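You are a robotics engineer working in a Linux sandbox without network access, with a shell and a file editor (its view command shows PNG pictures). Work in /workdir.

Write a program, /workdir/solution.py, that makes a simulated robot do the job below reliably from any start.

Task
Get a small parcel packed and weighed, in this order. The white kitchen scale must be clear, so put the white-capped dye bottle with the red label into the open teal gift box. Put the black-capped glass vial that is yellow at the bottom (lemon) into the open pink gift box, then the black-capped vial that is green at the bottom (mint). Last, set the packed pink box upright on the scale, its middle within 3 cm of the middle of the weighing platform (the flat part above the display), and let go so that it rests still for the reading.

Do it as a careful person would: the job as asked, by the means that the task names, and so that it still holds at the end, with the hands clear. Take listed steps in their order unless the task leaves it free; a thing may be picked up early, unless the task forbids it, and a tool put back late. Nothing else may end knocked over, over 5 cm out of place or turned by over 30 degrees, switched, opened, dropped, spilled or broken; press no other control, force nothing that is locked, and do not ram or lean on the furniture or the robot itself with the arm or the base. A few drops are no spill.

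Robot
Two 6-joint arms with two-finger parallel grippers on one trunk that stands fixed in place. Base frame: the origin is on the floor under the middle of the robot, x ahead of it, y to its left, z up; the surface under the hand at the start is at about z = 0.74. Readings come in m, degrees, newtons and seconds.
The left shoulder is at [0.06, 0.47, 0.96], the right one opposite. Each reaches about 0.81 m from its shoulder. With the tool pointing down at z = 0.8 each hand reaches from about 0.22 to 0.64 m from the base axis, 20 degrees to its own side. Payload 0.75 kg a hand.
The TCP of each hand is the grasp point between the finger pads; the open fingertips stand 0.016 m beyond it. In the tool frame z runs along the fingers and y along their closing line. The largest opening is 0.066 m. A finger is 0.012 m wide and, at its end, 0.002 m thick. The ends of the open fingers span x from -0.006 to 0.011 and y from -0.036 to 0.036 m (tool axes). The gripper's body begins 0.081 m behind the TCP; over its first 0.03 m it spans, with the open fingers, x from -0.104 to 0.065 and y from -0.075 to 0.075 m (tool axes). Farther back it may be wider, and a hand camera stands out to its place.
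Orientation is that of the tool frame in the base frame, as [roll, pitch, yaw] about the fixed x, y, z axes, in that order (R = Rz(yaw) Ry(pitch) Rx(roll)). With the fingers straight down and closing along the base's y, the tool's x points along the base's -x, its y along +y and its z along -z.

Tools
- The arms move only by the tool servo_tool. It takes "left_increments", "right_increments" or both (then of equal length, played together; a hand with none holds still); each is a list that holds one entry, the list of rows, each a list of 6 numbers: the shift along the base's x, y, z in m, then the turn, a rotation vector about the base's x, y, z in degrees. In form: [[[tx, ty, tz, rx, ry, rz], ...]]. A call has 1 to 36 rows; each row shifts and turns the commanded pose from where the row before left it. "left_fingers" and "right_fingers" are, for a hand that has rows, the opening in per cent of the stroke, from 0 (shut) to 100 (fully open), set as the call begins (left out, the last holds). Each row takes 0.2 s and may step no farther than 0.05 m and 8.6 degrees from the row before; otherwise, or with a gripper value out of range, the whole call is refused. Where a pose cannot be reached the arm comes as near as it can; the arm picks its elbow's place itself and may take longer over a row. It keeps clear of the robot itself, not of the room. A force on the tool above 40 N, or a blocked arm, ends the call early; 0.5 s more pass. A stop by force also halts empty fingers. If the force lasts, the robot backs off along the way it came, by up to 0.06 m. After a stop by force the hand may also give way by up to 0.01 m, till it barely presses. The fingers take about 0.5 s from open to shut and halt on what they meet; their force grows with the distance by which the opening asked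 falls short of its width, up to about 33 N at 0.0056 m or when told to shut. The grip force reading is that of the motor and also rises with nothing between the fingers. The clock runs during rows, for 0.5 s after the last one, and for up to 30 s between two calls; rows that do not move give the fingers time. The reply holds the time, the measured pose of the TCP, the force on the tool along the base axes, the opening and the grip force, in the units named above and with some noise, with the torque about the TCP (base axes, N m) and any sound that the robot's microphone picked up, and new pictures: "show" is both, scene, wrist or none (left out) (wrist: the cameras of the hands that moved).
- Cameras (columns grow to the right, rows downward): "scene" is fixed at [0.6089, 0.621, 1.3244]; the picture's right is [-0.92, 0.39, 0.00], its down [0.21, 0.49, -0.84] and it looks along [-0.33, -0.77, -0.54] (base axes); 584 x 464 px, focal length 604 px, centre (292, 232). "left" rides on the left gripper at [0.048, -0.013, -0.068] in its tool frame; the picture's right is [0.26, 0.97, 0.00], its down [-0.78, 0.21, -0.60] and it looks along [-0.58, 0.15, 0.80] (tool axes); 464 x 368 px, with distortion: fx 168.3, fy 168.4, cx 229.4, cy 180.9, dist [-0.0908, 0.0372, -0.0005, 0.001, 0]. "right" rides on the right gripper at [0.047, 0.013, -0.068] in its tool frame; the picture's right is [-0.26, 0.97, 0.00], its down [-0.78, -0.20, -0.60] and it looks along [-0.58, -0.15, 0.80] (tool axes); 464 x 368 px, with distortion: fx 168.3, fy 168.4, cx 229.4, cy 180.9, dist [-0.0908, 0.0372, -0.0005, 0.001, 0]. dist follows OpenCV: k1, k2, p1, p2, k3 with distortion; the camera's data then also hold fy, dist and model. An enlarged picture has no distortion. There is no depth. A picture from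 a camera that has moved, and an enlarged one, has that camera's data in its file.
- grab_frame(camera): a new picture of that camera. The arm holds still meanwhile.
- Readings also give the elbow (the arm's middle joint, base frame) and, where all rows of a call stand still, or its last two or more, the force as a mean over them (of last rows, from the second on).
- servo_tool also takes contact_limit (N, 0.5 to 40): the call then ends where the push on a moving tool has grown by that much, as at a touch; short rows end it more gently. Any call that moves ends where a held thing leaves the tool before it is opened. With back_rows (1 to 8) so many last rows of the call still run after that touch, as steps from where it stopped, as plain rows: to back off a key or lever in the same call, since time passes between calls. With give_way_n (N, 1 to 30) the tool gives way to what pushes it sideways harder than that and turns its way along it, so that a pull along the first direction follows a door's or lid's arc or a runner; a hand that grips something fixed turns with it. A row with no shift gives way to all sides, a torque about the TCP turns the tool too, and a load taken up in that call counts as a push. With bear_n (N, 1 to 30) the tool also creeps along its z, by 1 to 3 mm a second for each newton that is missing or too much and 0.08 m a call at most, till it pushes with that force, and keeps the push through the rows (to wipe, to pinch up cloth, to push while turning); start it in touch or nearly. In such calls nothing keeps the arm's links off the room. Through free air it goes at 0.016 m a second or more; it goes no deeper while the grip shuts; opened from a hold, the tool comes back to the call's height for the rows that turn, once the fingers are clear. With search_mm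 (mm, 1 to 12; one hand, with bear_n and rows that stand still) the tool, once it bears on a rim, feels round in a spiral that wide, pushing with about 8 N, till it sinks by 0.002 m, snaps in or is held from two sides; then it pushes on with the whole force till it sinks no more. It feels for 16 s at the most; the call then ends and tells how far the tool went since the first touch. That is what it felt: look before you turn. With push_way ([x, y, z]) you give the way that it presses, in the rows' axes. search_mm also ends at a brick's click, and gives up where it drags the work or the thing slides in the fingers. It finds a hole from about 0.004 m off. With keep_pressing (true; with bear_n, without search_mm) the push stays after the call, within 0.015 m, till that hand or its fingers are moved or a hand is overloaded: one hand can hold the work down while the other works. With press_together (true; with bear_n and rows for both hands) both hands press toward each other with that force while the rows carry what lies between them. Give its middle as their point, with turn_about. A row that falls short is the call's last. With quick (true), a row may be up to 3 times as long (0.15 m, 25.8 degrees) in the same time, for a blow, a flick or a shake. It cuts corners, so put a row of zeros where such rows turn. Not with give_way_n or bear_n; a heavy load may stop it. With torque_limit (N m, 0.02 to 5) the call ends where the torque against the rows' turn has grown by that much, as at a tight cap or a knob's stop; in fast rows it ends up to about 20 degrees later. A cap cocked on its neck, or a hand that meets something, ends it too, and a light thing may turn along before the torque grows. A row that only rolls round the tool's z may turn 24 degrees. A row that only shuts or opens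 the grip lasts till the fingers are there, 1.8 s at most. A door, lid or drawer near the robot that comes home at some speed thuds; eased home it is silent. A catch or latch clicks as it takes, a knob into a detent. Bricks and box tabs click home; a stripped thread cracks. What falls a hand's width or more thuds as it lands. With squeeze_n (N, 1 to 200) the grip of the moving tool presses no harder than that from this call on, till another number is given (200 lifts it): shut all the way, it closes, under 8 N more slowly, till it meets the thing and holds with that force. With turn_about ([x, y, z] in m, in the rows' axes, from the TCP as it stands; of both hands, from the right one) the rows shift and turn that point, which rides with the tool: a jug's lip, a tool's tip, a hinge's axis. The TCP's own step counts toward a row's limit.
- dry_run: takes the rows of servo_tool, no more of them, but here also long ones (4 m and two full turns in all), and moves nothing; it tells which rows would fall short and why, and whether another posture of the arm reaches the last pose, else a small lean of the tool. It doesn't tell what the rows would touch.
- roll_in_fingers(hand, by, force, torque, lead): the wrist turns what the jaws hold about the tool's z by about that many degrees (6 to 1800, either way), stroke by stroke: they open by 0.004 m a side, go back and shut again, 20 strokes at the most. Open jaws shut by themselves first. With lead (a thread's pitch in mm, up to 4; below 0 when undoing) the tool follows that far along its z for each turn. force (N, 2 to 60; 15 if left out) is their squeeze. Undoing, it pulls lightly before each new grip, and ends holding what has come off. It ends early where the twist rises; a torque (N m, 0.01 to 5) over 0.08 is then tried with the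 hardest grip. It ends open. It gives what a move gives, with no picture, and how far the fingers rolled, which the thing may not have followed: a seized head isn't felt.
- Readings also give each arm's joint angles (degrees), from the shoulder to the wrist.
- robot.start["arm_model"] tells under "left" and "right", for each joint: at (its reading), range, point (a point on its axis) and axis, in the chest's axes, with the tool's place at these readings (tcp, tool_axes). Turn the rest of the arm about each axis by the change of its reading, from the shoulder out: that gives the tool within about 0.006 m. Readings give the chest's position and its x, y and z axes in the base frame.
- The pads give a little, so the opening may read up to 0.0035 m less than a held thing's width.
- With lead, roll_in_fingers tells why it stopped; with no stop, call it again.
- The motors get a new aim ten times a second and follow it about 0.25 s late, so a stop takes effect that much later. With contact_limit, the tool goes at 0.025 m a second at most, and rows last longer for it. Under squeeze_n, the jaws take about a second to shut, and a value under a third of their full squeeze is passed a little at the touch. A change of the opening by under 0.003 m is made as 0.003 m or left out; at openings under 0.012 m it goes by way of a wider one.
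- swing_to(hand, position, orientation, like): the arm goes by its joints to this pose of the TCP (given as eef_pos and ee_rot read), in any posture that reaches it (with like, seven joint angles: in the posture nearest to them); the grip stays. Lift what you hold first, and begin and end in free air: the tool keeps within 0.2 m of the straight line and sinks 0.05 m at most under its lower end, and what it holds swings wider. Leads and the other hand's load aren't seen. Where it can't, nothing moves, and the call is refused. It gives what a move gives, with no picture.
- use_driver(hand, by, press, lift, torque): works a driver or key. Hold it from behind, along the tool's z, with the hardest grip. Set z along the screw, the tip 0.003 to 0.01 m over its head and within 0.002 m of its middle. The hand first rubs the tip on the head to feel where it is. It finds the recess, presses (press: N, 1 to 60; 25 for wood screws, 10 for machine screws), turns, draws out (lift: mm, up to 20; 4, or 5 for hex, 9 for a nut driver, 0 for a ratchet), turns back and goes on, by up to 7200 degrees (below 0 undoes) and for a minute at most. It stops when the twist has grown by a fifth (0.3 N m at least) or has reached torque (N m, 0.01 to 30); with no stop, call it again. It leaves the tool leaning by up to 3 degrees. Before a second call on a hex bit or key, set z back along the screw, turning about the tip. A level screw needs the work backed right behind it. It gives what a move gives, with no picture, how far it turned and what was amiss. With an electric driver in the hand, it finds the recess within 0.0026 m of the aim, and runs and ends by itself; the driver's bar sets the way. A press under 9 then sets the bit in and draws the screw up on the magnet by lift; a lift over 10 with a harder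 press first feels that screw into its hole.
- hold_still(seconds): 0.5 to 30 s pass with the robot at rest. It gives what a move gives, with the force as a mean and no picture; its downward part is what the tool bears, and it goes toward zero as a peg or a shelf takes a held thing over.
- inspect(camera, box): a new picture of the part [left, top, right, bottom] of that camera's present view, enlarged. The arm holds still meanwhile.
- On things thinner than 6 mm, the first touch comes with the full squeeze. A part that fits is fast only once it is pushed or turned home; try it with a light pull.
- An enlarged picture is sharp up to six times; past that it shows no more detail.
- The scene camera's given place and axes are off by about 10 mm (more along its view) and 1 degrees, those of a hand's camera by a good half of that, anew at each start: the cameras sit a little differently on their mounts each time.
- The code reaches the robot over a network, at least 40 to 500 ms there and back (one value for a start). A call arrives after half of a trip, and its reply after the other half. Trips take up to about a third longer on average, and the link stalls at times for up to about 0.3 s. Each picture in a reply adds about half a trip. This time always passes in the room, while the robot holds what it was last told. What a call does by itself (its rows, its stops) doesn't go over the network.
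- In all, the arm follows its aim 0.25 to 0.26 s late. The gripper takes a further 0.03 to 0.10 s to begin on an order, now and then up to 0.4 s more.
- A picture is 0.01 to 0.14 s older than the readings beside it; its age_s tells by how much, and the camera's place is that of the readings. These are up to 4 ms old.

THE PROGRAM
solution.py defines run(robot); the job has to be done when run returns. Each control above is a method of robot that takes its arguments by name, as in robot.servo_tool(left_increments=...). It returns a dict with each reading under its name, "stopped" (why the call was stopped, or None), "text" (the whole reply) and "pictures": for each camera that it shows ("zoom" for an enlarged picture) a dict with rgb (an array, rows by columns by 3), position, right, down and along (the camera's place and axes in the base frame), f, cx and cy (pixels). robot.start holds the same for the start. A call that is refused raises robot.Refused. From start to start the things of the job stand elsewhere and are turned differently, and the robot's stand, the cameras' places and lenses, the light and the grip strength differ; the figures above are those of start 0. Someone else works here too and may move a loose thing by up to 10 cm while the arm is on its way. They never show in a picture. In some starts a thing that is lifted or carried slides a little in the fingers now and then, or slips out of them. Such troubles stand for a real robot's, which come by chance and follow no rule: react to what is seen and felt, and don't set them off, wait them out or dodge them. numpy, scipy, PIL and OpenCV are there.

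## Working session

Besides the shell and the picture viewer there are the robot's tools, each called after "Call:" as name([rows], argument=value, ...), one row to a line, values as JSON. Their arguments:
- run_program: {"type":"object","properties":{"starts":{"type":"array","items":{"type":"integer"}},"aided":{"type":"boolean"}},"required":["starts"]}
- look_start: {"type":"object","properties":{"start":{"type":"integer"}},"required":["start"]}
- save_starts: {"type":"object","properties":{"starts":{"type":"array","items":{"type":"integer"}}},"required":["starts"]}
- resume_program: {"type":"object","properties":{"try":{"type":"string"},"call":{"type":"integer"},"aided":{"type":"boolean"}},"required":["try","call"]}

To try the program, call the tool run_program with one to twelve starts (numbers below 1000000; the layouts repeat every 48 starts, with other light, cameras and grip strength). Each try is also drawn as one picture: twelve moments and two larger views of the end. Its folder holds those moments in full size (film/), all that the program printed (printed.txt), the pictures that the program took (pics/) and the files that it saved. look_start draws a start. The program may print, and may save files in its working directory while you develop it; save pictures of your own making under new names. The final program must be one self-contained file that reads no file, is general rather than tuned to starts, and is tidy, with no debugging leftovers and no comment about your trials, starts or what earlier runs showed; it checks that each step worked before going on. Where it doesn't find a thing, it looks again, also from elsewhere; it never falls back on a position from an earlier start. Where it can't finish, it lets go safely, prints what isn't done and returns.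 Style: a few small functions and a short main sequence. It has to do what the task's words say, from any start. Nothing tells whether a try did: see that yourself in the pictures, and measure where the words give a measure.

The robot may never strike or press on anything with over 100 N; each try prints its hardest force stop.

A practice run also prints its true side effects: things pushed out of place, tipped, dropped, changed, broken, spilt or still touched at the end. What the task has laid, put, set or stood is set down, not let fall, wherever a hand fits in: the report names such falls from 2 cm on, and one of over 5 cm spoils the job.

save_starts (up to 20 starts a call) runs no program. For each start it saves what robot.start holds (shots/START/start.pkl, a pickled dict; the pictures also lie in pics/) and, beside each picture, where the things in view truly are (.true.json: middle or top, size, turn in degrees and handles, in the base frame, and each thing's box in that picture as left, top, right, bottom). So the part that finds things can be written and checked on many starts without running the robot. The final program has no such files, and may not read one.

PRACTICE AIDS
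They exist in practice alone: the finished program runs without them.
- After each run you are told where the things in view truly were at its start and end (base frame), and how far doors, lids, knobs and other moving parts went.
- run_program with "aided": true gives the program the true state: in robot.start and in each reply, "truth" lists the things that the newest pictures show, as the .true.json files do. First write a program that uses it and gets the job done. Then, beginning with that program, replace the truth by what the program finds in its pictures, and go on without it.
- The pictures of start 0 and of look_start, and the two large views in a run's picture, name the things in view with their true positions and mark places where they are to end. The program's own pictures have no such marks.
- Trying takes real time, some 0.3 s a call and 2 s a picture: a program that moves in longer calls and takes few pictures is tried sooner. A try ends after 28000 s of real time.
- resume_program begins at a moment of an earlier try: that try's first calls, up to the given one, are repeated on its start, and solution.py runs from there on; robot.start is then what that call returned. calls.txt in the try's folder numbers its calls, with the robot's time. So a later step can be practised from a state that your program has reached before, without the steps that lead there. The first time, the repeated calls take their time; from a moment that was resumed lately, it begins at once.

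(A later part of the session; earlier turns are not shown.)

Call:
run_program(starts=[3,7,19,17,24,10,6,9,4,26], aided=true)

```text
start 3: the program ran to its end; ended at 168 s after 143 calls; force stops 0; side effects: none; picture: runs/011_start3/film.png
truly, at the start (base frame, m): red dye bottle middle [0.358, 0.15, 0.792], turned -90.0 degrees; gift box middle [0.55, 0.212, 0.788], turned -15.0 degrees; lemon scent vial middle [0.48, 0.02, 0.768], turned -90.0 degrees; gift box middle [0.329, -0.024, 0.788], turned -8.0 degrees; mint scent vial middle [0.42, -0.23, 0.768], turned -90.0 degrees; kitchen scale pan top [0.358, 0.15, 0.758], turned -90.0 degrees; red dye lid middle [0.358, 0.15, 0.833], turned to -0.0 degrees (shut 0.0, open 165.0); vial cap middle [0.42, -0.23, 0.793], turned -90.0 degrees; bottle cap middle [0.358, 0.15, 0.823], turned -90.0 degrees; vial cap middle [0.48, 0.02, 0.793], turned -90.0 degrees; kitchen scale tare button middle [0.254, 0.095, 0.759], slid to -0.0 (shut 0.0, open 0.002); kitchen scale middle [0.34, 0.15, 0.749], turned -90.0 degrees; spare cup middle [0.53, -0.26, 0.763], turned -90.0 degrees; stir stick middle [0.59, -0.14, 0.741], turned 70.0 degrees; spare cup middle [0.515, -0.36, 0.763], turned -90.0 degrees
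truly, at the end (base frame, m): red dye bottle middle [0.533, 0.212, 0.778], turned -61.0 degrees; gift box middle [0.55, 0.212, 0.788], turned -15.0 degrees; lemon scent vial middle [0.357, 0.114, 0.79], turned -129.0 degrees; gift box middle [0.356, 0.148, 0.806], turned 2.0 degrees; mint scent vial middle [0.356, 0.16, 0.79], turned -27.0 degrees; kitchen scale pan top [0.358, 0.15, 0.758], turned -90.0 degrees; vial cap middle [0.356, 0.16, 0.815], turned -27.0 degrees; vial cap middle [0.357, 0.114, 0.815], turned -129.0 degrees; kitchen scale middle [0.34, 0.15, 0.749], turned -90.0 degrees; measuring jug middle [0.515, -0.525, 0.812], turned -90.0 degrees; kitchen scale tare button middle [0.254, 0.095, 0.759], slid to -0.0 (shut 0.0, open 0.002); spare cup middle [0.515, -0.36, 0.763], turned -90.0 degrees; red dye lid middle [0.533, 0.212, 0.819], turned to -0.0 degrees (shut 0.0, open 165.0); bottle cap middle [0.533, 0.212, 0.809], turned -61.0 degrees; spare cup middle [0.53, -0.26, 0.763], turned -90.0 degrees
truly, parts that move: red dye lid turns from 0 (shut) to 165 (open) degrees: -0 at the start, -0 to 0.1 on the way, -0 at the end; kitchen scale tare button slides from 0 (shut) to 2 (open) mm: -0 at the start, -0 to -0 on the way, -0 at the end; mould lid turns from 0 (shut) to 172 (open) degrees: -0 at the start, -0 to -0 on the way, -0 at the end
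The parcel is packed and stands on the scale.

start 7: the program ran to its end; ended at 202 s after 152 calls; force stops 0; side effects: none; picture: runs/011_start7/film.png
truly, at the start (base frame, m): red dye bottle middle [0.308, 0.15, 0.792], turned -90.0 degrees; gift box middle [0.493, 0.174, 0.788], turned 3.0 degrees; lemon scent vial middle [0.43, 0.02, 0.768], turned -90.0 degrees; gift box middle [0.281, -0.133, 0.788], turned 95.0 degrees; mint scent vial middle [0.37, -0.23, 0.768], turned -90.0 degrees; kitchen scale pan top [0.308, 0.15, 0.758], turned -90.0 degrees; red dye lid middle [0.308, 0.15, 0.833], turned to -0.0 degrees (shut 0.0, open 165.0); bottle cap middle [0.308, 0.15, 0.823], turned -90.0 degrees; kitchen scale tare button middle [0.204, 0.095, 0.759], slid to -0.0 (shut 0.0, open 0.002); vial cap middle [0.37, -0.23, 0.793], turned -90.0 degrees; kitchen scale middle [0.29, 0.15, 0.749], turned -90.0 degrees; vial cap middle [0.43, 0.02, 0.793], turned -90.0 degrees; spare cup middle [0.48, -0.26, 0.763], turned -90.0 degrees
truly, at the end (base frame, m): red dye bottle middle [0.477, 0.176, 0.778], turned -61.0 degrees; gift box middle [0.493, 0.174, 0.788], turned 3.0 degrees; lemon scent vial middle [0.308, 0.143, 0.79], turned -80.0 degrees; gift box middle [0.32, 0.154, 0.806], turned -178.0 degrees; mint scent vial middle [0.351, 0.147, 0.79], turned 103.0 degrees; kitchen scale pan top [0.308, 0.15, 0.758], turned -90.0 degrees; vial cap middle [0.308, 0.143, 0.815], turned -80.0 degrees; measuring jug middle [0.465, -0.525, 0.812], turned -90.0 degrees; vial cap middle [0.351, 0.147, 0.815], turned 103.0 degrees; spare cup middle [0.465, -0.36, 0.763], turned -90.0 degrees; kitchen scale middle [0.29, 0.15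, 0.749], turned -90.0 degrees; spare cup middle [0.48, -0.26, 0.763], turned -90.0 degrees; kitchen scale tare button middle [0.204, 0.095, 0.759], slid to -0.0 (shut 0.0, open 0.002); red dye lid middle [0.476, 0.176, 0.819], turned to -0.0 degrees (shut 0.0, open 165.0); bottle cap middle [0.477, 0.176, 0.809], turned -61.0 degrees
truly, parts that move: red dye lid turns from 0 (shut) to 165 (open) degrees: -0 at the start, -0 to 0.3 on the way, -0 at the end; kitchen scale tare button slides from 0 (shut) to 2 (open) mm: -0 at the start, -0 to -0 on the way, -0 at the end; mould lid turns from 0 (shut) to 172 (open) degrees: -0 at the start, -0 to -0 on the way, -0 at the end
The parcel is packed and stands on the scale.

start 19: the program ran to its end; ended at 193 s after 141 calls; force stops 0; side effects: none; picture: runs/011_start19/film.png
truly, at the start (base frame, m): red dye bottle middle [0.408, 0.1, 0.792], turned -90.0 degrees; gift box middle [0.618, 0.167, 0.788], turned 177.0 degrees; lemon scent vial middle [0.53, -0.03, 0.768], turned -90.0 degrees; gift box middle [0.381, -0.088, 0.788], turned 164.0 degrees; mint scent vial middle [0.47, -0.28, 0.768], turned -90.0 degrees; kitchen scale pan top [0.408, 0.1, 0.758], turned -90.0 degrees; red dye lid middle [0.408, 0.1, 0.833], turned to -0.0 degrees (shut 0.0, open 165.0); bottle cap middle [0.408, 0.1, 0.823], turned -90.0 degrees; kitchen scale tare button middle [0.304, 0.045, 0.759], slid to -0.0 (shut 0.0, open 0.002); kitchen scale middle [0.39, 0.1, 0.749], turned -90.0 degrees; vial cap middle [0.47, -0.28, 0.793], turned -90.0 degrees; vial cap middle [0.53, -0.03, 0.793], turned -90.0 degrees; spare cup middle [0.58, -0.31, 0.763], turned -90.0 degrees; stir stick middle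 [0.64, -0.19, 0.741], turned 70.0 degrees
truly, at the end (base frame, m): red dye bottle middle [0.606, 0.176, 0.778], turned -20.0 degrees; gift box middle [0.618, 0.167, 0.788], turned 177.0 degrees; lemon scent vial middle [0.441, 0.067, 0.79], turned 149.0 degrees; gift box middle [0.414, 0.097, 0.806], turned 103.0 degrees; mint scent vial middle [0.397, 0.09, 0.79], turned -110.0 degrees; kitchen scale pan top [0.408, 0.1, 0.758], turned -90.0 degrees; vial cap middle [0.397, 0.09, 0.815], turned -110.0 degrees; kitchen scale middle [0.39, 0.1, 0.749], turned -90.0 degrees; spare cup middle [0.565, -0.41, 0.763], turned -90.0 degrees
truly, parts that move: red dye lid turns from 0 (shut) to 165 (open) degrees: -0 at the start, -0 to -0 on the way, -0 at the end; kitchen scale tare button slides from 0 (shut) to 2 (open) mm: -0 at the start, -0 to -0 on the way, -0 at the end; mould lid turns from 0 (shut) to 172 (open) degrees: -0 at the start, -0 to -0 on the way, -0 at the end
The parcel is packed and stands on the scale.

start 17: the program ran to its end; ended at 160 s after 136 calls; force stops 0; side effects: none; picture: runs/011_start17/film.png
truly, at the start (base frame, m): red dye bottle middle [0.358, 0.2, 0.792], turned -90.0 degrees; gift box middle [0.575, 0.273, 0.788], turned -100.0 degrees; lemon scent vial middle [0.48, 0.07, 0.768], turned -90.0 degrees; gift box middle [0.352, 0.01, 0.788], turned -22.0 degrees; mint scent vial middle [0.42, -0.18, 0.768], turned -90.0 degrees; kitchen scale pan top [0.358, 0.2, 0.758], turned -90.0 degrees; red dye lid middle [0.358, 0.2, 0.833], turned to -0.0 degrees (shut 0.0, open 165.0); vial cap middle [0.42, -0.18, 0.793], turned -90.0 degrees; bottle cap middle [0.358, 0.2, 0.823],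 turned -90.0 degrees; vial cap middle [0.48, 0.07, 0.793], turned -90.0 degrees; kitchen scale middle [0.34, 0.2, 0.749], turned -90.0 degrees; spare cup middle [0.53, -0.21, 0.763], turned -90.0 degrees; kitchen scale tare button middle [0.254, 0.145, 0.759], slid to -0.0 (shut 0.0, open 0.002); stir stick middle [0.59, -0.09, 0.741], turned 70.0 degrees; spare cup middle [0.515, -0.31, 0.763], turned -90.0 degrees
truly, at the end (base frame, m): red dye bottle middle [0.559, 0.276, 0.778], turned -71.0 degrees; gift box middle [0.575, 0.273, 0.788], turned -100.0 degrees; lemon scent vial middle [0.393, 0.204, 0.79], turned 0.0 degrees; gift box middle [0.36, 0.204, 0.806], turned -1.0 degrees; mint scent vial middle [0.353, 0.181, 0.79], turned -38.0 degrees; kitchen scale pan top [0.358, 0.2, 0.758], turned -90.0 degrees; vial cap middle [0.353, 0.181, 0.815], turned -38.0 degrees; vial cap middle [0.393, 0.204, 0.815], turned 0.0 degrees; kitchen scale middle [0.34, 0.2, 0.749], turned -90.0 degrees; kitchen scale tare button middle [0.254, 0.145, 0.759], slid to -0.0 (shut 0.0, open 0.002); measuring jug middle [0.515, -0.475, 0.812], turned -90.0 degrees; spare cup middle [0.515, -0.31, 0.763], turned -90.0 degrees; red dye lid middle [0.558, 0.275, 0.819], turned to -0.0 degrees (shut 0.0, open 165.0); bottle cap middle [0.559, 0.276, 0.809], turned -71.0 degrees; spare cup middle [0.53, -0.21, 0.763], turned -90.0 degrees
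truly, parts that move: red dye lid turns from 0 (shut) to 165 (open) degrees: -0 at the start, -0 to -0 on the way, -0 at the end; kitchen scale tare button slides from 0 (shut) to 2 (open) mm: -0 at the start, -0 to -0 on the way, -0 at the end; mould lid turns from 0 (shut) to 172 (open) degrees: -0 at the start, -0 to -0 on the way, -0 at the end
The parcel is packed and stands on the scale.

start 24: the program ran to its end; ended at 183 s after 141 calls; force stops 0; side effects: none; picture: runs/011_start24/film.png
truly, at the start (base frame, m): red dye bottle middle [0.358, 0.1, 0.792], turned -90.0 degrees; gift box middle [0.535, 0.185, 0.788], turned -178.0 degrees; lemon scent vial middle [0.48, -0.03, 0.768], turned -90.0 degrees; gift box middle [0.374, -0.163, 0.788], turned -15.0 degrees; mint scent vial middle [0.42, -0.28, 0.768], turned -90.0 degrees; kitchen scale pan top [0.358, 0.1, 0.758], turned -90.0 degrees; red dye lid middle [0.358, 0.1, 0.833], turned to -0.0 degrees (shut 0.0, open 165.0); bottle cap middle [0.358, 0.1, 0.823], turned -90.0 degrees; vial cap middle [0.42, -0.28, 0.793], turned -90.0 degrees; vial cap middle [0.48, -0.03, 0.793], turned -90.0 degrees; kitchen scale tare button middle [0.254, 0.045, 0.759], slid to -0.0 (shut 0.0, open 0.002); kitchen scale middle [0.34, 0.1, 0.749], turned -90.0 degrees; spare cup middle [0.53, -0.31, 0.763], turned -90.0 degrees; stir stick middle [0.59, -0.19, 0.741], turned 70.0 degrees; spare cup middle [0.515, -0.41, 0.763], turned -90.0 degrees
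truly, at the end (base frame, m): red dye bottle middle [0.521, 0.183, 0.778], turned -50.0 degrees; gift box middle [0.535, 0.185, 0.788], turned -178.0 degrees; lemon scent vial middle [0.4, 0.124, 0.79], turned -88.0 degrees; gift box middle [0.371, 0.11, 0.806], turned -65.0 degrees; mint scent vial middle [0.364, 0.107, 0.79], turned -135.0 degrees; kitchen scale pan top [0.358, 0.1, 0.758], turned -90.0 degrees; vial cap middle [0.364, 0.107, 0.815], turned -135.0 degrees; vial cap middle [0.4, 0.124, 0.815], turned -88.0 degrees; spare cup middle [0.515, -0.41, 0.763], turned -90.0 degrees; measuring jug middle [0.515, -0.575, 0.812], turned -90.0 degrees; kitchen scale middle [0.34, 0.1, 0.749], turned -90.0 degrees; spare cup middle [0.53, -0.31, 0.763], turned -90.0 degrees; red dye lid middle [0.521, 0.183, 0.819], turned to -0.0 degrees (shut 0.0, open 165.0); kitchen scale tare button middle [0.254, 0.045, 0.759], slid to -0.0 (shut 0.0, open 0.002); bottle cap middle [0.521, 0.183, 0.809], turned -50.0 degrees
truly, parts that move: red dye lid turns from 0 (shut) to 165 (open) degrees: -0 at the start, -0 to -0 on the way, -0 at the end; kitchen scale tare button slides from 0 (shut) to 2 (open) mm: -0 at the start, -0 to -0 on the way, -0 at the end; mould lid turns from 0 (shut) to 172 (open) degrees: -0 at the start, -0 to -0 on the way, -0 at the end
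The parcel is packed and stands on the scale.

start 10: the program ran to its end; ended at 303 s after 177 calls; force stops 0; side effects: none; picture: runs/011_start10/film.png
truly, at the start (base frame, m): red dye bottle middle [0.358, 0.15, 0.792], turned -90.0 degrees; gift box middle [0.681, 0.149, 0.788], turned 173.0 degrees; lemon scent vial middle [0.48, 0.02, 0.768], turned -90.0 degrees; gift box middle [0.371, -0.052, 0.788], turned 96.0 degrees; mint scent vial middle [0.42, -0.23, 0.768], turned -90.0 degrees; kitchen scale pan top [0.358, 0.15, 0.758], turned -90.0 degrees; red dye lid middle [0.358, 0.15, 0.833], turned to -0.0 degrees (shut 0.0, open 165.0); bottle cap middle [0.358, 0.15, 0.823], turned -90.0 degrees; kitchen scale middle [0.34, 0.15, 0.749], turned -90.0 degrees; vial cap middle [0.42, -0.23, 0.793], turned -90.0 degrees; kitchen scale tare button middle [0.254, 0.095, 0.759], slid to -0.0 (shut 0.0, open 0.002); vial cap middle [0.48, 0.02, 0.793], turned -90.0 degrees; spare cup middle [0.53, -0.26, 0.763], turned -90.0 degrees; stir stick middle [0.59, -0.14, 0.741], turned 70.0 degrees; spare cup middle [0.515, -0.36, 0.763], turned -90.0 degrees
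truly, at the end (base frame, m): red dye bottle middle [0.692, 0.151, 0.778], turned 15.0 degrees; gift box middle [0.681, 0.149, 0.788], turned 173.0 degrees; lemon scent vial middle [0.357, 0.16, 0.79], turned -94.0 degrees; gift box middle [0.36, 0.149, 0.806], turned 95.0 degrees; mint scent vial middle [0.391, 0.134, 0.772], turned -89.0 degrees; kitchen scale pan top [0.358, 0.15, 0.758], turned -90.0 degrees; vial cap middle [0.357, 0.16, 0.815], turned -94.0 degrees; kitchen scale middle [0.34, 0.15, 0.749], turned -90.0 degrees; vial cap middle [0.366, 0.135, 0.771], turned -89.0 degrees; kitchen scale tare button middle [0.254, 0.095, 0.759], slid to -0.0 (shut 0.0, open 0.002); measuring jug middle [0.515, -0.525, 0.812], turned -90.0 degrees; spare cup middle [0.515, -0.36, 0.763], turned -90.0 degrees; spare cup middle [0.53, -0.26, 0.763], turned -90.0 degrees
truly, parts that move: red dye lid turns from 0 (shut) to 165 (open) degrees: -0 at the start, -0 to -0 on the way, -0 at the end; kitchen scale tare button slides from 0 (shut) to 2 (open) mm: -0 at the start, -0 to -0 on the way, -0 at the end; mould lid turns from 0 (shut) to 172 (open) degrees: -0 at the start, -0 to -0 on the way, -0 at the end
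Trying again: the mint vial has slipped out
Trying again: the mint vial has slipped out
The parcel is packed and stands on the scale.

start 6: the program ran to its end; ended at 223 s after 170 calls; force stops 0; side effects: none; picture: runs/011_start6/film.png
truly, at the start (base frame, m): red dye bottle middle [0.408, 0.2, 0.792], turned -90.0 degrees; gift box middle [0.609, 0.218, 0.788], turned 0.0 degrees; lemon scent vial middle [0.53, 0.07, 0.768], turned -90.0 degrees; gift box middle [0.386, 0.005, 0.788], turned -149.0 degrees; mint scent vial middle [0.47, -0.18, 0.768], turned -90.0 degrees; kitchen scale pan top [0.408, 0.2, 0.758], turned -90.0 degrees; red dye lid middle [0.408, 0.2, 0.833], turned to -0.0 degrees (shut 0.0, open 165.0); bottle cap middle [0.408, 0.2, 0.823], turned -90.0 degrees; vial cap middle [0.47, -0.18, 0.793], turned -90.0 degrees; kitchen scale tare button middle [0.304, 0.145, 0.759], slid to -0.0 (shut 0.0, open 0.002); kitchen scale middle [0.39, 0.2, 0.749], turned -90.0 degrees; vial cap middle [0.53, 0.07, 0.793], turned -90.0 degrees
truly, at the end (base frame, m): red dye bottle middle [0.596, 0.222, 0.778], turned -80.0 degrees; gift box middle [0.609, 0.218, 0.788], turned 0.0 degrees; lemon scent vial middle [0.451, 0.204, 0.79], turned -56.0 degrees; gift box middle [0.422, 0.203, 0.806], turned -90.0 degrees; mint scent vial middle [0.403, 0.21, 0.79], turned 8.0 degrees; vial cap middle [0.403, 0.21, 0.815], turned 8.0 degrees; kitchen scale tare button middle [0.304, 0.145, 0.759], slid to -0.0 (shut 0.0, open 0.002); vial cap middle [0.451, 0.204, 0.815], turned -56.0 degrees; kitchen scale middle [0.39, 0.2, 0.749], turned -90.0 degrees; measuring jug middle [0.565, -0.475, 0.812], turned -90.0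 degrees
truly, parts that move: red dye lid turns from 0 (shut) to 165 (open) degrees: -0 at the start, -0 to -0 on the way, -0 at the end; kitchen scale tare button slides from 0 (shut) to 2 (open) mm: -0 at the start, -0 to -0 on the way, -0 at the end; mould lid turns from 0 (shut) to 172 (open) degrees: -0 at the start, -0 to -0 on the way, -0 at the end
The parcel is packed and stands on the scale.

start 9: the program ran to its end; ended at 209 s after 168 calls; force stops 0; side effects: none; picture: runs/011_start9/film.png
truly, at the start (base frame, m): red dye bottle middle [0.358, 0.15, 0.792], turned -90.0 degrees; gift box middle [0.636, 0.146, 0.788], turned 1.0 degrees; lemon scent vial middle [0.48, 0.02, 0.768], turned -90.0 degrees; gift box middle [0.344, -0.058, 0.788], turned 141.0 degrees; mint scent vial middle [0.42, -0.23, 0.768], turned -90.0 degrees; kitchen scale pan top [0.358, 0.15, 0.758], turned -90.0 degrees; red dye lid middle [0.358, 0.15, 0.833], turned to -0.0 degrees (shut 0.0, open 165.0); bottle cap middle [0.358, 0.15, 0.823], turned -90.0 degrees; kitchen scale middle [0.34, 0.15, 0.749], turned -90.0 degrees; vial cap middle [0.42, -0.23, 0.793], turned -90.0 degrees; kitchen scale tare button middle [0.254, 0.095, 0.759], slid to -0.0 (shut 0.0, open 0.002); vial cap middle [0.48, 0.02, 0.793], turned -90.0 degrees; spare cup middle [0.53, -0.26, 0.763], turned -90.0 degrees; stir stick middle [0.59, -0.14, 0.741], turned 70.0 degrees
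truly, at the end (base frame, m): red dye bottle middle [0.64, 0.15, 0.778], turned -102.0 degrees; gift box middle [0.636, 0.146, 0.788], turned 1.0 degrees; lemon scent vial middle [0.354, 0.153, 0.79], turned -58.0 degrees; gift box middle [0.358, 0.145, 0.806], turned 179.0 degrees; mint scent vial middle [0.365, 0.12, 0.79], turned -31.0 degrees; kitchen scale pan top [0.358, 0.15, 0.758], turned -90.0 degrees; vial cap middle [0.354, 0.153, 0.815], turned -58.0 degrees; vial cap middle [0.365, 0.12, 0.815], turned -31.0 degrees; kitchen scale middle [0.34, 0.15, 0.749], turned -90.0 degrees; measuring jug middle [0.515, -0.525, 0.812], turned -90.0 degrees; kitchen scale tare button middle [0.254, 0.095, 0.759], slid to -0.0 (shut 0.0, open 0.002); spare cup middle [0.515, -0.36, 0.763], turned -90.0 degrees; spare cup middle [0.53, -0.26, 0.763], turned -90.0 degrees
truly, parts that move: red dye lid turns from 0 (shut) to 165 (open) degrees: -0 at the start, -0 to 0.3 on the way, 0 at the end; kitchen scale tare button slides from 0 (shut) to 2 (open) mm: -0 at the start, -0 to -0 on the way, -0 at the end; mould lid turns from 0 (shut) to 172 (open) degrees: -0 at the start, -0 to -0 on the way, -0 at the end
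The parcel is packed and stands on the scale.

start 4: the program ran to its end; ended at 235 s after 156 calls; force stops 0; side effects: none; picture: runs/011_start4/film.png
truly, at the start (base frame, m): red dye bottle middle [0.358, 0.15, 0.792], turned -90.0 degrees; gift box middle [0.573, 0.248, 0.788], turned 65.0 degrees; lemon scent vial middle [0.48, 0.02, 0.768], turned -90.0 degrees; gift box middle [0.353, -0.114, 0.788], turned 31.0 degrees; mint scent vial middle [0.42, -0.23, 0.768], turned -90.0 degrees; kitchen scale pan top [0.358, 0.15, 0.758], turned -90.0 degrees; red dye lid middle [0.358, 0.15, 0.833], turned to -0.0 degrees (shut 0.0, open 165.0); bottle cap middle [0.358, 0.15, 0.823], turned -90.0 degrees; vial cap middle [0.42, -0.23, 0.793], turned -90.0 degrees; vial cap middle [0.48, 0.02, 0.793], turned -90.0 degrees; kitchen scale middle [0.34, 0.15, 0.749], turned -90.0 degrees; kitchen scale tare button middle [0.254, 0.095, 0.759], slid to -0.0 (shut 0.0, open 0.002); spare cup middle [0.53, -0.26, 0.763], turned -90.0 degrees; stir stick middle [0.59, -0.14, 0.741], turned 70.0 degrees; spare cup middle [0.515, -0.36, 0.763], turned -90.0 degrees
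truly, at the end (base frame, m): red dye bottle middle [0.559, 0.255, 0.778], turned -71.0 degrees; gift box middle [0.573, 0.248, 0.788], turned 65.0 degrees; lemon scent vial middle [0.384, 0.133, 0.79], turned -117.0 degrees; gift box middle [0.373, 0.143, 0.806], turned 3.0 degrees; mint scent vial middle [0.349, 0.14, 0.79], turned -92.0 degrees; kitchen scale pan top [0.358, 0.15, 0.758], turned -90.0 degrees; vial cap middle [0.349, 0.14, 0.815], turned -92.0 degrees; vial cap middle [0.384, 0.133, 0.815], turned -117.0 degrees; kitchen scale middle [0.34, 0.15, 0.749], turned -90.0 degrees; kitchen scale tare button middle [0.254, 0.095, 0.759], slid to -0.0 (shut 0.0, open 0.002); measuring jug middle [0.515, -0.525, 0.812], turned -90.0 degrees; spare cup middle [0.515, -0.36, 0.763], turned -90.0 degrees; red dye lid middle [0.558, 0.255, 0.819], turned to -0.0 degrees (shut 0.0, open 165.0); bottle cap middle [0.559, 0.255, 0.809], turned -71.0 degrees; spare cup middle [0.53, -0.26, 0.763], turned -90.0 degrees
truly, parts that move: red dye lid turns from 0 (shut) to 165 (open) degrees: -0 at the start, -0 to -0 on the way, -0 at the end; kitchen scale tare button slides from 0 (shut) to 2 (open) mm: -0 at the start, -0 to -0 on the way, -0 at the end; mould lid turns from 0 (shut) to 172 (open) degrees: -0 at the start, -0 to -0 on the way, -0 at the end
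Trying again: the mint vial has slipped out
The parcel is packed and stands on the scale.

start 26: the program ran to its end; ended at 264 s after 222 calls; force stops 0; side effects: none; picture: runs/011_start26/film.png
truly, at the start (base frame, m): red dye bottle middle [0.358, 0.15, 0.792], turned -90.0 degrees; gift box middle [0.57, 0.243, 0.788], turned -60.0 degrees; lemon scent vial middle [0.48, 0.02, 0.768], turned -90.0 degrees; gift box middle [0.355, -0.115, 0.788], turned -158.0 degrees; mint scent vial middle [0.42, -0.23, 0.768], turned -90.0 degrees; kitchen scale pan top [0.358, 0.15, 0.758], turned -90.0 degrees; red dye lid middle [0.358, 0.15, 0.833], turned to -0.0 degrees (shut 0.0, open 165.0); bottle cap middle [0.358, 0.15, 0.823], turned -90.0 degrees; vial cap middle [0.42, -0.23, 0.793], turned -90.0 degrees; vial cap middle [0.48, 0.02, 0.793], turned -90.0 degrees; kitchen scale tare button middle [0.254, 0.095, 0.759], slid to -0.0 (shut 0.0, open 0.002); kitchen scale middle [0.34, 0.15, 0.749], turned -90.0 degrees; spare cup middle [0.53, -0.26, 0.763], turned -90.0 degrees; stir stick middle [0.59, -0.14, 0.741], turned 70.0 degrees; spare cup middle [0.515, -0.36, 0.763], turned -90.0 degrees
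truly, at the end (base frame, m): red dye bottle middle [0.559, 0.257, 0.778], turned -90.0 degrees; gift box middle [0.57, 0.243, 0.788], turned -60.0 degrees; lemon scent vial middle [0.394, 0.134, 0.79], turned -148.0 degrees; gift box middle [0.358, 0.14, 0.806], turned 173.0 degrees; mint scent vial middle [0.341, 0.144, 0.79], turned -119.0 degrees; kitchen scale pan top [0.358, 0.15, 0.758], turned -90.0 degrees; vial cap middle [0.341, 0.144, 0.815], turned -119.0 degrees; vial cap middle [0.394, 0.134, 0.815], turned -148.0 degrees; kitchen scale middle [0.34, 0.15, 0.749], turned -90.0 degrees; measuring jug middle [0.515, -0.525, 0.812], turned -90.0 degrees; kitchen scale tare button middle [0.254, 0.095, 0.759], slid to -0.0 (shut 0.0, open 0.002); spare cup middle [0.515, -0.36, 0.763], turned -90.0 degrees; red dye lid middle [0.559, 0.257, 0.819], turned to -0.0 degrees (shut 0.0, open 165.0); bottle cap middle [0.559, 0.257, 0.809], turned -90.0 degrees; spare cup middle [0.53, -0.26, 0.763], turned -90.0 degrees
truly, parts that move: red dye lid turns from 0 (shut) to 165 (open) degrees: -0 at the start, -0 to -0 on the way, -0 at the end; kitchen scale tare button slides from 0 (shut) to 2 (open) mm: -0 at the start, -0 to -0 on the way, -0 at the end; mould lid turns from 0 (shut) to 172 (open) degrees: -0 at the start, -0 to -0 on the way, -0 at the end
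Trying again: the mint vial isn't where it was
Trying again: the pink box has moved
The parcel is packed and stands on the scale.
```

```bash
cd /workdir && for s in 7 24 6 4; do echo == $s; grep -v " fit \| search " runs/011_start$s/dev.txt | awk '/PLAN pink/{f=1} f' | grep -v "teal\|vial" | tail -32 | cut -c1-140 | awk '/GRIP/{f=1} f'; grep LEAN runs/011_start$s/dev.txt; done
```

```text
== 7
[9] LEAN right [ 2.3 -1.6  0. ] 2.7 mount [ 2.2 -1.5 -6.5]
[12] LEAN left [-1.5  0.8  0. ] 1.9 mount [-3.2  7.6  6.1]
== 24
[9] LEAN right [-2.1 -0.6  0. ] 0.7 mount [ 1.6 -0.7  7.7]
[12] LEAN left [ 0.3 -1.5  0. ] 3.3 mount [ 0.3 -1.8 -2.8]
== 6
[9] LEAN right [-0.9 -0.5  0. ] 0.2 mount [-4.4  3.1 -1.3]
[12] LEAN left [-1.  -4.1  0. ] 4.1 mount [  8.5  -0.3 -11.5]
== 4
[134] GRIP pink box 0.0022 [3.5 0.1 8.9]
[134] PLACE pink box 0.23 [0.433 0.147 0.85 ] head-91 fall 0
[134] CARRY 0.885
[135]   mv l [ 0.  0. 83.] 0d  -> [404.2 -76.7 877.6] F [ -1.  -0. -10.] gap 0.0022 t199 
[136]   mv l [ 28.5 223.9   7.7] 30d  -> [434.7 142.6 905.3] F [ 14. -10.  -6.] gap 0.0022 t206 
[137]   mv l [ -2.    4.6 -20. ] 4d  -> [434.1 148.2 898. ] F [ 8. -2.  1.] gap 0.0022 t208 
[139] SPOT scene scale m0.99 s0.71 [0.344 0.143 0.742] [ 4. -7.  2.]
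[139] PLACE pink box 0.21 [0.433 0.147 0.85 ] head-91 fall 0
[140]   mv l [ -1.4  -1.  -20.7] 2d  -> [434.  146.9 885.2] F [2. 0. 4.] gap 0.0022 t210 
[141]   mv l [-1.3  0.3 -9.9] 1d  -> [432.4 147.  874.4] F [ 3. -1.  5.] gap 0.0022 t212 
[142]   mv l [ 0.  0. -3.] 0d  -> [432.2 147.2 871.3] F [ 2. -1.  3.] gap 0.0022 t213 
[143]   mv l [ 0.  0. -3.] 0d  -> [432.1 147.2 868.2] F [ 3. -1.  5.] gap 0.0022 t214 
[144]   mv l [ 0.  0. -3.] 0d  -> [431.8 147.2 865.4] F [ 4. -2.  5.] gap 0.0022 t215 
[145]   mv l [ 0.  0. -3.] 0d  -> [431.7 147.4 862.3] F [ 2. -1.  4.] gap 0.0022 t216 
[146]   mv l [ 0.  0. -3.] 0d  -> [431.5 147.4 859.7] F [ 4. -1.  5.] gap 0.0022 t217 
[147]   mv l [ 0.  0. -3.] 0d  -> [431.2 147.1 856.9] F [ 4. -2.  4.] gap 0.0022 t218 
[148]   mv l [ 0.  0. -3.] 0d  -> [431.5 147.2 854.1] F [ 2. -1.  6.] gap 0.0022 t219 
[149]   mv l [ 0.  0. -3.] 0d  -> [431.4 147.  850.4] F [ 2. -2.  5.] gap 0.0022 t220 
[150]   mv l [ 0.  0. -3.] 0d  -> [431.9 147.  848.7] F [ 3. -1.  7.] gap 0.0022 t221 
[151]   mv l [ 0.  0. -3.] 0d  -> [432.2 145.6 847.8] F [1. 0. 8.] gap 0.0022 t222 
[151] TOUCH pink box [-0.5 -1.6 -2.5]
[152]   mv l [0. 0. 0.] 0d 30.606060606060606 -> [431.5 146.2 844.6] F [-2.  2.  3.] gap 0.0202 t224 
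[153]   mv l [  0.    0.  123.2] 0d  -> [428.4 147.5 946.7] F [ 0. -1. -9.] gap 0.0202 t226 
[154]   mv l [ 5.6 56.  -6.9] 3d  -> [436.  200.8 944.4] F [15. -7. -1.] gap 0.0202 t227 
[155] SPOT left scale None
[155] SPOT left pink box m0.88 s0.56 [0.367 0.145 0.753] [-6.  2. -5.]
[156] SPOT scene scale m0.99 s0.67 [0.343 0.144 0.741] [ 4. -6.  1.]
[156] SPOT scene pink box m0.98 s1.00 [0.376 0.14  0.758] [ 3. -4.  1.]
[156] PRINT The parcel is packed and stands on the scale.
[157]   mv l [-236.   199.2   55.4] 96d  -> [ 202.7  398.9 1016.7] F [ 9. -5.  4.] gap 0.0202 t235 
[157] WALL {'servo_tool': 218.61910557746887, 'grab_frame': 33.57350945472717, 'inspect': 12.332531690597534} 23.682555844
[9] LEAN right [-0.3 -1.5  0. ] -0.7 mount [-3.2  1.5 -2.6]
[12] LEAN left [-2.9 -0.9  0. ] 0.2 mount [-5.6  4.3  5.1]
```

```bash
cd /workdir && grep -v " fit \| search " runs/011_start10/dev.txt | awk '/PLAN mint/{f=1} /PLAN pink/{f=0} f' | grep -v "SPOT.*teal\|SPOT.*scale" | cut -c1-150
```

```text
[76] PLAN mint vial right head36 tilt0 1.3s
[77]   mv l [-158.4  384.3   50.5] 87d  -> [ 202.   398.3 1022.3] F [ 8. -5.  3.] gap 0.0375 t95 
[78]   mv r [214.3 146.3 -62.9] 35d  -> [ 414.6 -250.   934.5] F [-12.  -8.  -3.] gap 0.0661 t97 
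[79]   mv r [0. 0. 0.] 0d 66.66666666666666 -> [ 414.5 -249.6  934.8] F [-13.  -8.  -2.] gap 0.044 t98 
[80] SPOT right pink box m0.81 s0.55 [ 0.37  -0.057  0.738] [-2. -4. -1.]
[81] SPOT right mint vial m0.97 s1.00 [ 0.422 -0.233  0.737] [ 2. -3. -1.]
[81] PLAN mint vial right head12 tilt12 1.4s
[82]   mv r [ 8.8 17.2  4.5] 26d  -> [ 424.1 -234.5  927. ] F [15. 10. -1.] gap 0.044 t102 
[83]   mv r [-0.8  2.1 12.3] 3d  -> [ 424. -233.  939.] F [15.  9. -1.] gap 0.044 t102 
[84]   mv r [ -0.7   0.6 -75.7] 0d  -> [ 424.5 -230.   880.6] F [2. 0. 6.] gap 0.044 t104 
[85]   mv r [ -1.2  -2.4 -17.3] 2d  -> [ 422.2 -232.8  862.6] F [0. 2. 7.] gap 0.044 t104 
[86] SPOT right mint vial m0.99 s1.00 [ 0.424 -0.231  0.735] [ 4. -1. -4.]
[87]   mv r [  2.8   2.  -36.7] 0d  -> [ 423.6 -231.8  825.1] F [2. 1. 6.] gap 0.044 t106 
[88] SPOT right mint vial m1.00 s1.00 [ 0.425 -0.231  0.734] [ 5. -1. -5.]
[89]   mv r [  3.    1.6 -30.3] 0d  -> [ 425.5 -230.5  794.2] F [-4. -2.  6.] gap 0.044 t107 
[90]   mv r [0. 0. 0.] 0d 0.0 -> [ 425.6 -230.6  793.3] F [-9. -6.  4.] gap 0.0188 t108 
[90] GRIP mint vial 0.0188 [2.  0.2 8.8]
[90] PLACE mint vial 0.26 [ 0.403 -0.061  0.803] head2 fall 0
[91]   mv r [  0.   0. 174.] 0d  -> [ 422.3 -232.8  911.7] F [-2. -3. -2.] gap 0.0 t110 stopped in row 7 (right hand): the held thing left the tool; t
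[91] PRINT Trying again: the mint vial has slipped out
[92]   mv r [ 0.   0.  55.6] 0d  -> [ 424.7 -231.7  952.8] F [ 1.  1. -9.] gap 0.0 t111 
[93] SPOT right pink box m0.99 s0.49 [ 0.371 -0.057  0.738] [-0. -4. -1.]
[93] SPOT right mint vial m0.85 s1.00 [ 0.391 -0.236  0.74 ] [  9. -14.  19.]
[93] PLAN mint vial right head48 tilt8 1.3s
[94]   mv r [-46.  -18.3 -13.5] 36d  -> [ 377.7 -249.7  947.4] F [13. 10. -0.] gap 0.0 t115 
[95]   mv r [0. 0. 0.] 0d 66.66666666666666 -> [ 377.6 -249.8  947.5] F [13.  8. -1.] gap 0.0437 t116 
[96] SPOT right pink box m0.71 s0.50 [ 0.367 -0.059  0.742] [-5. -7.  2.]
[101] SPOT right mint vial m0.97 s1.00 [ 0.401 -0.247  0.75 ] LYING [-0. -2. -1.]
[101] PLAN mint vial right head-30 tilt25 45.2s
[102]   mv r [12.  18.4 -8.2] 82d  -> [ 386.9 -232.5  948.2] F [-14.  -7.  -2.] gap 0.0437 t151 
[103]   mv r [   2.7    1.1 -122.2] 2d  -> [ 392.2 -230.5  828.6] F [3. 1. 7.] gap 0.0437 t153 
[105] SPOT right mint vial m0.97 s1.00 [ 0.397 -0.246  0.749] LYING [-4. -1. -1.]
[106]   mv r [ -6.6   0.1 -38.4] 0d  -> [ 387.4 -232.2  791.4] F [4. 0. 6.] gap 0.0437 t154 
[107]   mv r [-1.8  1.8 -3.2] 0d  -> [ 385.1 -230.1  788. ] F [3. 2. 5.] gap 0.0437 t155 
[108] SPOT right mint vial m0.98 s1.00 [ 0.396 -0.246  0.749] LYING [-4. -1. -2.]
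[109]   mv r [  0.4  -0.1 -28.6] 0d  -> [ 383.2 -228.9  759. ] F [1. 0. 6.] gap 0.0437 t156 
[110]   mv r [0. 0. 0.] 0d 0.0 -> [ 382.7 -228.2  757. ] F [ 2. -1.  4.] gap 0.0188 t157 
[110] GRIP mint vial 0.0188 [-1.5 -0.7  9.7]
[110] PLACE mint vial 1.07 [ 0.399 -0.071  0.795] head0 fall 0.008
[111]   mv r [  0.    0.  210.3] 0d  -> [ 380.6 -229.9  863. ] F [ 1. -0.  1.] gap 0.0 t162 stopped in row 7 (right hand): the held thing left the too
[111] PRINT Trying again: the mint vial has slipped out
[112]   mv r [  0.    0.  104.3] 0d  -> [ 382.2 -228.7  954.1] F [ 1.  1. -8.] gap 0.0 t164 
[113] SPOT right pink box m0.92 s0.81 [ 0.364 -0.057  0.737] [-7. -4. -3.]
[113] SPOT right mint vial m1.00 s0.66 [ 0.4   -0.243  0.75 ] LYING [-5. -3.  0.]
[113] PLAN mint vial right head-9 tilt27 38.0s
[114]   mv r [ 88.   21.9 -14.8] 23d  -> [ 470.3 -206.5  954.1] F [-20. -12.  -4.] gap 0.0 t195 
[115]   mv r [0. 0. 0.] 0d 66.66666666666666 -> [ 470.  -205.8  950.9] F [-1. -1. -2.] gap 0.044 t197 
[116] SPOT right pink box m0.93 s0.46 [ 0.37  -0.057  0.74 ] [-1. -5.  1.]
[117] SPOT right mint vial m0.92 s1.00 [ 0.405 -0.244  0.753] LYING [ 1. -3.  3.]
[117] PLAN mint vial right head-10 tilt8 34.8s
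[118]   mv r [-82.2 -26.2 -11.6] 7d  -> [ 390.1 -232.6  931.1] F [14. 10.  0.] gap 0.044 t229 
[119]   mv r [  -2.3    0.6 -103.1] 2d  -> [ 386.8 -231.9  846.1] F [3. 2. 6.] gap 0.044 t230 
[120]   mv r [  1.   -0.1 -18.1] 2d  -> [ 382.5 -233.6  824.7] F [-10.  -6.   3.] gap 0.044 t231 
[121] SPOT right mint vial m1.00 s1.00 [ 0.403 -0.243  0.749] LYING [-2. -2. -1.]
[122]   mv r [  2.8   2.5 -36.6] 1d  -> [ 386.5 -231.4  788.8] F [-10.  -8.   4.] gap 0.044 t232 
[123] SPOT right mint vial m0.99 s1.00 [ 0.403 -0.243  0.748] LYING [-1. -2. -2.]
[124]   mv r [ -0.7   0.3 -31.7] 1d  -> [ 390.1 -229.2  757.9] F [2. 1. 6.] gap 0.044 t233 
[125]   mv r [-4.3 -1.9 -2.8] 1d  -> [ 388.  -230.3  755.9] F [10.  5.  9.] gap 0.044 t234 
[126]   mv r [0. 0. 0.] 0d 0.0 -> [ 387.7 -231.3  756. ] F [10.  3. 12.] gap 0.0188 t235 
[126] GRIP mint vial 0.0188 [ 4.7 -0.2  9.5]
[126] PLACE mint vial 1.32 [ 0.397 -0.071  0.777] head0 fall 0.008
[127]   mv r [  0.    0.  211.3] 0d  -> [ 383.3 -231.4  945. ] F [  0.   1. -10.] gap 0.0185 t241 
[128]   mv r [ 14.  160.5  -5.7] 14d  -> [399.3 -73.3 955.3] F [-15. -18.  -6.] gap 0.0185 t243 
[129] SPOT right pink box m1.00 s0.64 [ 0.373 -0.056  0.74 ] [ 2. -4.  0.]
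[130] SPOT right lemon vial m0.99 s1.00 [ 0.371 -0.044  0.739] [ 4. -2. -4.]
[130] PLACE mint vial 1.14 [ 0.407 -0.069  0.775] head0 fall 0
[131]   mv r [   7.4    4.5 -166.2] 9d  -> [407.5 -67.6 791.9] F [2. 2. 5.] gap 0.0185 t249 
[132]   mv r [ 0.  0. -3.] 0d  -> [406.7 -67.6 788.7] F [ 1. -1.  4.] gap 0.0185 t250 
[133]   mv r [ 0.  0. -3.] 0d  -> [406.7 -67.5 786.9] F [2. 2. 5.] gap 0.0185 t250 
[134]   mv r [ 0.  0. -3.] 0d  -> [406.5 -67.4 783.7] F [2. 3. 5.] gap 0.0185 t251 
[135]   mv r [ 0.  0. -3.] 0d  -> [406.5 -67.3 780.9] F [2. 1. 6.] gap 0.0185 t252 
[136]   mv r [ 0.  0. -3.] 0d  -> [406.2 -67.5 777.4] F [3. 2. 5.] gap 0.0185 t253 
[137]   mv r [ 0.  0. -3.] 0d  -> [406.2 -67.5 774.3] F [3. 3. 5.] gap 0.0185 t253 
[138]   mv r [ 0.  0. -3.] 0d  -> [406.5 -67.2 772.5] F [0. 0. 7.] gap 0.0185 t254 
[139]   mv r [ 0.  0. -3.] 0d  -> [407.1 -67.  771.5] F [-3. -6.  9.] gap 0.0185 t255 
[140]   mv r [ 0.  0. -3.] 0d  -> [407.8 -67.1 768.8] F [-4. -7.  8.] gap 0.0188 t256 
[141]   mv r [ 0.  0. -3.] 0d  -> [407.6 -67.6 766.5] F [-6. -9. 12.] gap 0.0185 t256 
[142]   mv r [ 0.  0. -3.] 0d  -> [407.7 -67.5 766.4] F [-4. -5. 13.] gap 0.0185 t257 
[142] TOUCH mint vial [ 1.   1.3 -7.7]
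[143] TRUTH moved mint vial [0.4, -0.066, 0.759] -> [0.402, -0.067, 0.754] [0.739, 0.768] 91
[143]   mv r [0. 0. 0.] 0d 55.3030303030303 -> [407.6 -67.2 766.5] F [1. 0. 1.] gap 0.0358 t259 
[144] TRUTH moved lemon vial [0.368, -0.042, 0.772] -> [0.368, -0.046, 0.772] [0.744, 0.799] 0
[144] TRUTH moved pink box [0.372, -0.053, 0.788] -> [0.371, -0.057, 0.788] [0.74, 0.837] 0
[144] TRUTH moved mint vial [0.402, -0.067, 0.754] -> [0.401, -0.072, 0.754] [0.74, 0.768] 91
[144]   mv r [  0.    0.  200.8] 0d  -> [406.6 -69.7 931.9] F [ 0.  2. -8.] gap 0.0367 t260 
[145]   mv r [-29.1   0.9   7.4] 2d  -> [380.4 -66.7 946.4] F [13. 18.  1.] gap 0.0367 t261 
[146] SPOT right pink box m1.00 s0.89 [ 0.374 -0.06   0.74 ] [ 3. -3.  1.]
[147] SPOT right mint vial m0.95 s1.00 [ 0.433 -0.075  0.752] LYING [ 3. -2. -3.]
```

```bash
cd /workdir && for s in 7 24 6 4 26; do echo == $s; grep -v " search " runs/011_start$s/dev.txt | awk '/PLAN pink/{f=1} f' | grep -v "teal\|vial\|\[ 0.  0. -3.\]\|SPOT\|WALL" | cut -c1-130 | tail -n +8 | grep -v " mv" | tail -16; done
```

```text
== 7
[121]  fit right pink box m0.71 s0.54 None [ 0.293 -0.125  0.745] err [14.  2.  6.] tilt [-0.4  0.1] yaw5
[123]  fit right pink box m0.56 s0.54 None [ 0.294 -0.122  0.746] err [16.  4.  6.] tilt [-0.3 -0.9] yaw6
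[123]  fit right pink box m0.67 s0.49 None [ 0.292 -0.124  0.745] err [14.  3.  5.] tilt [-0.2  0.1] yaw6
[123]  fit right pink box m0.68 s0.43 None [ 0.284 -0.124  0.745] err [6. 3. 6.] tilt [-0.4 -0.3] yaw6
[123]  fit right pink box m0.46 s0.64 False [ 0.312 -0.122  0.745] err [34.  5.  6.] tilt [-0.1 -0.2] yaw6
[125] GRIP pink box 0.0023 [ 4.6 -0.2  8.4]
[125] PLACE pink box 0.20 [0.25  0.152 0.859] head-264 fall 0
[125] CARRY 0.894
[129]  fit scene scale m0.93 s0.58 True [0.291 0.148 0.741] err [ 1. -2.  1.] tilt [-0.  -0.3] yaw-1
[129] PLACE pink box 0.18 [0.25  0.152 0.859] head-264 fall 0
[147] TOUCH pink box [  2.1   3.1 -12. ]
[151]  fit right scale m0.80 s0.30 True [0.286 0.143 0.737] err [-4. -7. -3.] tilt [-0.  -0.1] yaw2
[151]  fit right pink box m0.84 s0.73 True [0.316 0.157 0.752] err [-4.  3. -6.] tilt [-0.3  0.6] yaw96
[151] PRINT The parcel is packed and stands on the scale.
== 24
[139]  fit right scale m0.00 s0.00 None [0.467 0.18  0.74 ] err [127.  80.   0.] tilt [0. 0.] yaw110
[139]  fit right scale m0.00 s0.00 None [0.467 0.18  0.74 ] err [127.  80.   0.] tilt [0. 0.] yaw-70
[139]  fit right scale m0.14 s0.09 None [0.308 0.108 0.74 ] err [-32.   8.   0.] tilt [-0. -0.] yaw109
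[139]  fit right scale m0.17 s0.08 None [0.308 0.108 0.74 ] err [-32.   8.   0.] tilt [-0. -0.] yaw-71
[139]  fit right scale m0.14 s0.09 None [0.308 0.108 0.74 ] err [-32.   8.   0.] tilt [-0. -0.] yaw109
[139]  fit right scale m0.17 s0.08 None [0.308 0.108 0.74 ] err [-32.   8.   0.] tilt [-0. -0.] yaw-71
[139]  fit right scale m0.00 s0.00 None [0.43 0.19 0.74] err [90. 90.  0.] tilt [0. 0.] yaw20
[139]  fit right scale m0.00 s0.00 None [0.43 0.19 0.74] err [90. 90.  0.] tilt [0. 0.] yaw-160
[139]  fit right scale m0.00 s0.00 None [0.45 0.21 0.74] err [110. 110.   0.] tilt [0. 0.] yaw20
[139]  fit right scale m0.00 s0.00 None [0.45 0.21 0.74] err [110. 110.   0.] tilt [0. 0.] yaw-160
[139]  fit right scale m0.00 s0.08 None [0.49 0.18 0.74] err [150.  80.   0.] tilt [0. 0.] yaw110
[139]  fit right scale m0.00 s0.08 None [0.49 0.18 0.74] err [150.  80.   0.] tilt [0. 0.] yaw-70
[139]  fit right pink box m0.89 s0.54 None [0.38  0.108 0.756] err [ 9. -2. -1.] tilt [-0.4 -0.4] yaw22
[140]  fit scene scale m0.99 s0.57 True [0.345 0.107 0.741] err [5. 7. 1.] tilt [ 0.1 -1.1] yaw-0
[140]  fit scene pink box m0.87 s0.81 True [0.375 0.115 0.76 ] err [4. 6. 2.] tilt [-0.3  0.7] yaw25
[140] PRINT The parcel is packed and stands on the scale.
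== 6
[169]  fit left scale m0.48 s0.33 False [0.388 0.185 0.74 ] err [ -2. -15.   0.] tilt [0. 0.] yaw-91
[169]  fit left scale m0.83 s0.18 None [0.398 0.21  0.74 ] err [ 8. 10. -0.] tilt [-0. -0.] yaw179
[169]  fit left scale m0.61 s0.25 False [0.398 0.21  0.74 ] err [ 8. 10. -0.] tilt [-0. -0.] yaw-1
[169]  fit left scale m0.39 s0.16 None [0.48  0.183 0.74 ] err [ 90. -17.   0.] tilt [0. 0.] yaw87
[169]  fit left scale m0.39 s0.16 None [0.48  0.183 0.74 ] err [ 90. -17.   0.] tilt [0. 0.] yaw-93
[169]  fit left scale m0.39 s0.16 None [0.48  0.183 0.74 ] err [ 90. -17.   0.] tilt [0. 0.] yaw87
[169]  fit left scale m0.39 s0.16 None [0.48  0.183 0.74 ] err [ 90. -17.   0.] tilt [0. 0.] yaw-93
[169]  fit left scale m0.72 s0.18 None [0.43  0.184 0.74 ] err [ 40. -16.   0.] tilt [0. 0.] yaw89
[169]  fit left scale m0.72 s0.18 None [0.43  0.184 0.74 ] err [ 40. -16.   0.] tilt [0. 0.] yaw-91
[169]  fit left pink box m0.67 s0.71 None [0.417 0.215 0.768] err [-5. 13. 11.] tilt [0.1 0.5] yaw89
[169]  fit left pink box m0.68 s0.71 None [0.417 0.215 0.768] err [-5. 13. 11.] tilt [0.2 0.5] yaw-1
[169]  fit left pink box m0.68 s0.71 None [0.418 0.215 0.767] err [-4. 12. 10.] tilt [0.7 0.6] yaw88
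[169]  fit left pink box m0.68 s0.71 None [0.417 0.215 0.768] err [-5. 13. 11.] tilt [0.2 0.5] yaw-1
[170]  fit scene scale m0.92 s0.76 True [0.398 0.211 0.742] err [ 9. 11.  2.] tilt [ 1.1 -0.3] yaw-0
[170]  fit scene pink box m0.90 s1.00 True [0.429 0.219 0.755] err [ 7. 17. -2.] tilt [-0.  1.] yaw89
[170] PRINT The parcel is packed and stands on the scale.
== 4
[155]  fit left scale m0.40 s0.18 None [0.335 0.071 0.74 ] err [ -5. -79.  -0.] tilt [-0. -0.] yaw2
[155]  fit left scale m0.50 s0.03 None [0.332 0.047 0.74 ] err [  -8. -103.    0.] tilt [ 0. -0.] yaw179
[155]  fit left scale m1.00 s0.03 None [0.349 0.057 0.74 ] err [  9. -93.  -0.] tilt [0. 0.] yaw83
[155]  fit left scale m1.00 s0.03 None [0.349 0.057 0.74 ] err [  9. -93.  -0.] tilt [0. 0.] yaw-97
[155]  fit left scale m1.00 s0.07 None [0.364 0.227 0.74 ] err [24. 77.  0.] tilt [ 0. -0.] yaw87
[155]  fit left scale m1.00 s0.07 None [0.364 0.227 0.74 ] err [24. 77.  0.] tilt [ 0. -0.] yaw-93
[155]  fit left scale m0.00 s0.00 None [0.32 0.03 0.74] err [ -20. -120.    0.] tilt [0. 0.] yaw0
[155]  fit left scale m0.00 s0.00 None [0.32 0.03 0.74] err [ -20. -120.    0.] tilt [0. 0.] yaw180
[155]  fit left scale m1.00 s0.17 None [0.662 0.223 0.74 ] err [322.  73.  -0.] tilt [ 0. -0.] yaw61
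[155]  fit left scale m1.00 s0.17 None [0.662 0.223 0.74 ] err [322.  73.  -0.] tilt [ 0. -0.] yaw-119
[155]  fit left scale m1.00 s0.03 None [0.35 0.06 0.74] err [ 10. -90.   0.] tilt [0. 0.] yaw83
[155]  fit left scale m1.00 s0.03 None [0.35 0.06 0.74] err [ 10. -90.   0.] tilt [0. 0.] yaw-97
[155]  fit left pink box m0.88 s0.56 None [0.367 0.145 0.753] err [-6.  2. -5.] tilt [0.  0.2] yaw0
[156]  fit scene scale m0.99 s0.67 True [0.343 0.144 0.741] err [ 4. -6.  1.] tilt [ 1.2 -0.7] yaw0
[156]  fit scene pink box m0.98 s1.00 True [0.376 0.14  0.758] err [ 3. -4.  1.] tilt [ 0.4 -0.7] yaw3
[156] PRINT The parcel is packed and stands on the scale.
== 26
[220]  fit left scale m0.00 s0.00 None [0.291 0.02  0.74 ] err [ -49. -130.    0.] tilt [0. 0.] yaw90
[220]  fit left scale m0.00 s0.00 None [0.291 0.02  0.74 ] err [ -49. -130.    0.] tilt [0. 0.] yaw-90
[220]  fit left scale m0.79 s0.18 None [0.358 0.02  0.74 ] err [  18. -130.   -0.] tilt [-0. -0.] yaw89
[220]  fit left scale m0.79 s0.18 None [0.358 0.02  0.74 ] err [  18. -130.   -0.] tilt [-0. -0.] yaw-91
[220]  fit left scale m0.00 s0.00 None [0.271 0.2   0.74 ] err [-69.  50.   0.] tilt [0. 0.] yaw100
[220]  fit left scale m0.00 s0.00 None [0.271 0.2   0.74 ] err [-69.  50.   0.] tilt [0. 0.] yaw-80
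[220]  fit left scale m0.00 s0.00 None [0.29 0.02 0.74] err [ -50. -130.    0.] tilt [0. 0.] yaw90
[220]  fit left scale m0.00 s0.00 None [0.29 0.02 0.74] err [ -50. -130.    0.] tilt [0. 0.] yaw-90
[220]  fit left scale m1.00 s0.18 None [ 0.332 -0.03   0.74 ] err [  -8. -180.    0.] tilt [0. 0.] yaw180
[220]  fit left scale m1.00 s0.18 None [ 0.332 -0.03   0.74 ] err [  -8. -180.    0.] tilt [0. 0.] yaw-0
[220]  fit left scale m0.00 s0.00 None [0.66 0.23 0.74] err [320.  80.   0.] tilt [0. 0.] yaw20
[220]  fit left scale m0.00 s0.00 None [0.66 0.23 0.74] err [320.  80.   0.] tilt [0. 0.] yaw-160
[220]  fit left pink box m0.77 s0.75 True [0.366 0.134 0.764] err [ 8. -6.  7.] tilt [0.5 0.4] yaw0
[221]  fit scene scale m0.99 s0.79 True [0.341 0.14  0.741] err [ 1. -9.  1.] tilt [-1.4  0.9] yaw1
[221]  fit scene pink box m0.73 s0.80 True [0.358 0.128 0.754] err [  1. -11.  -3.] tilt [0.5 1.3] yaw-7
[221] PRINT The parcel is packed and stands on the scale.
```

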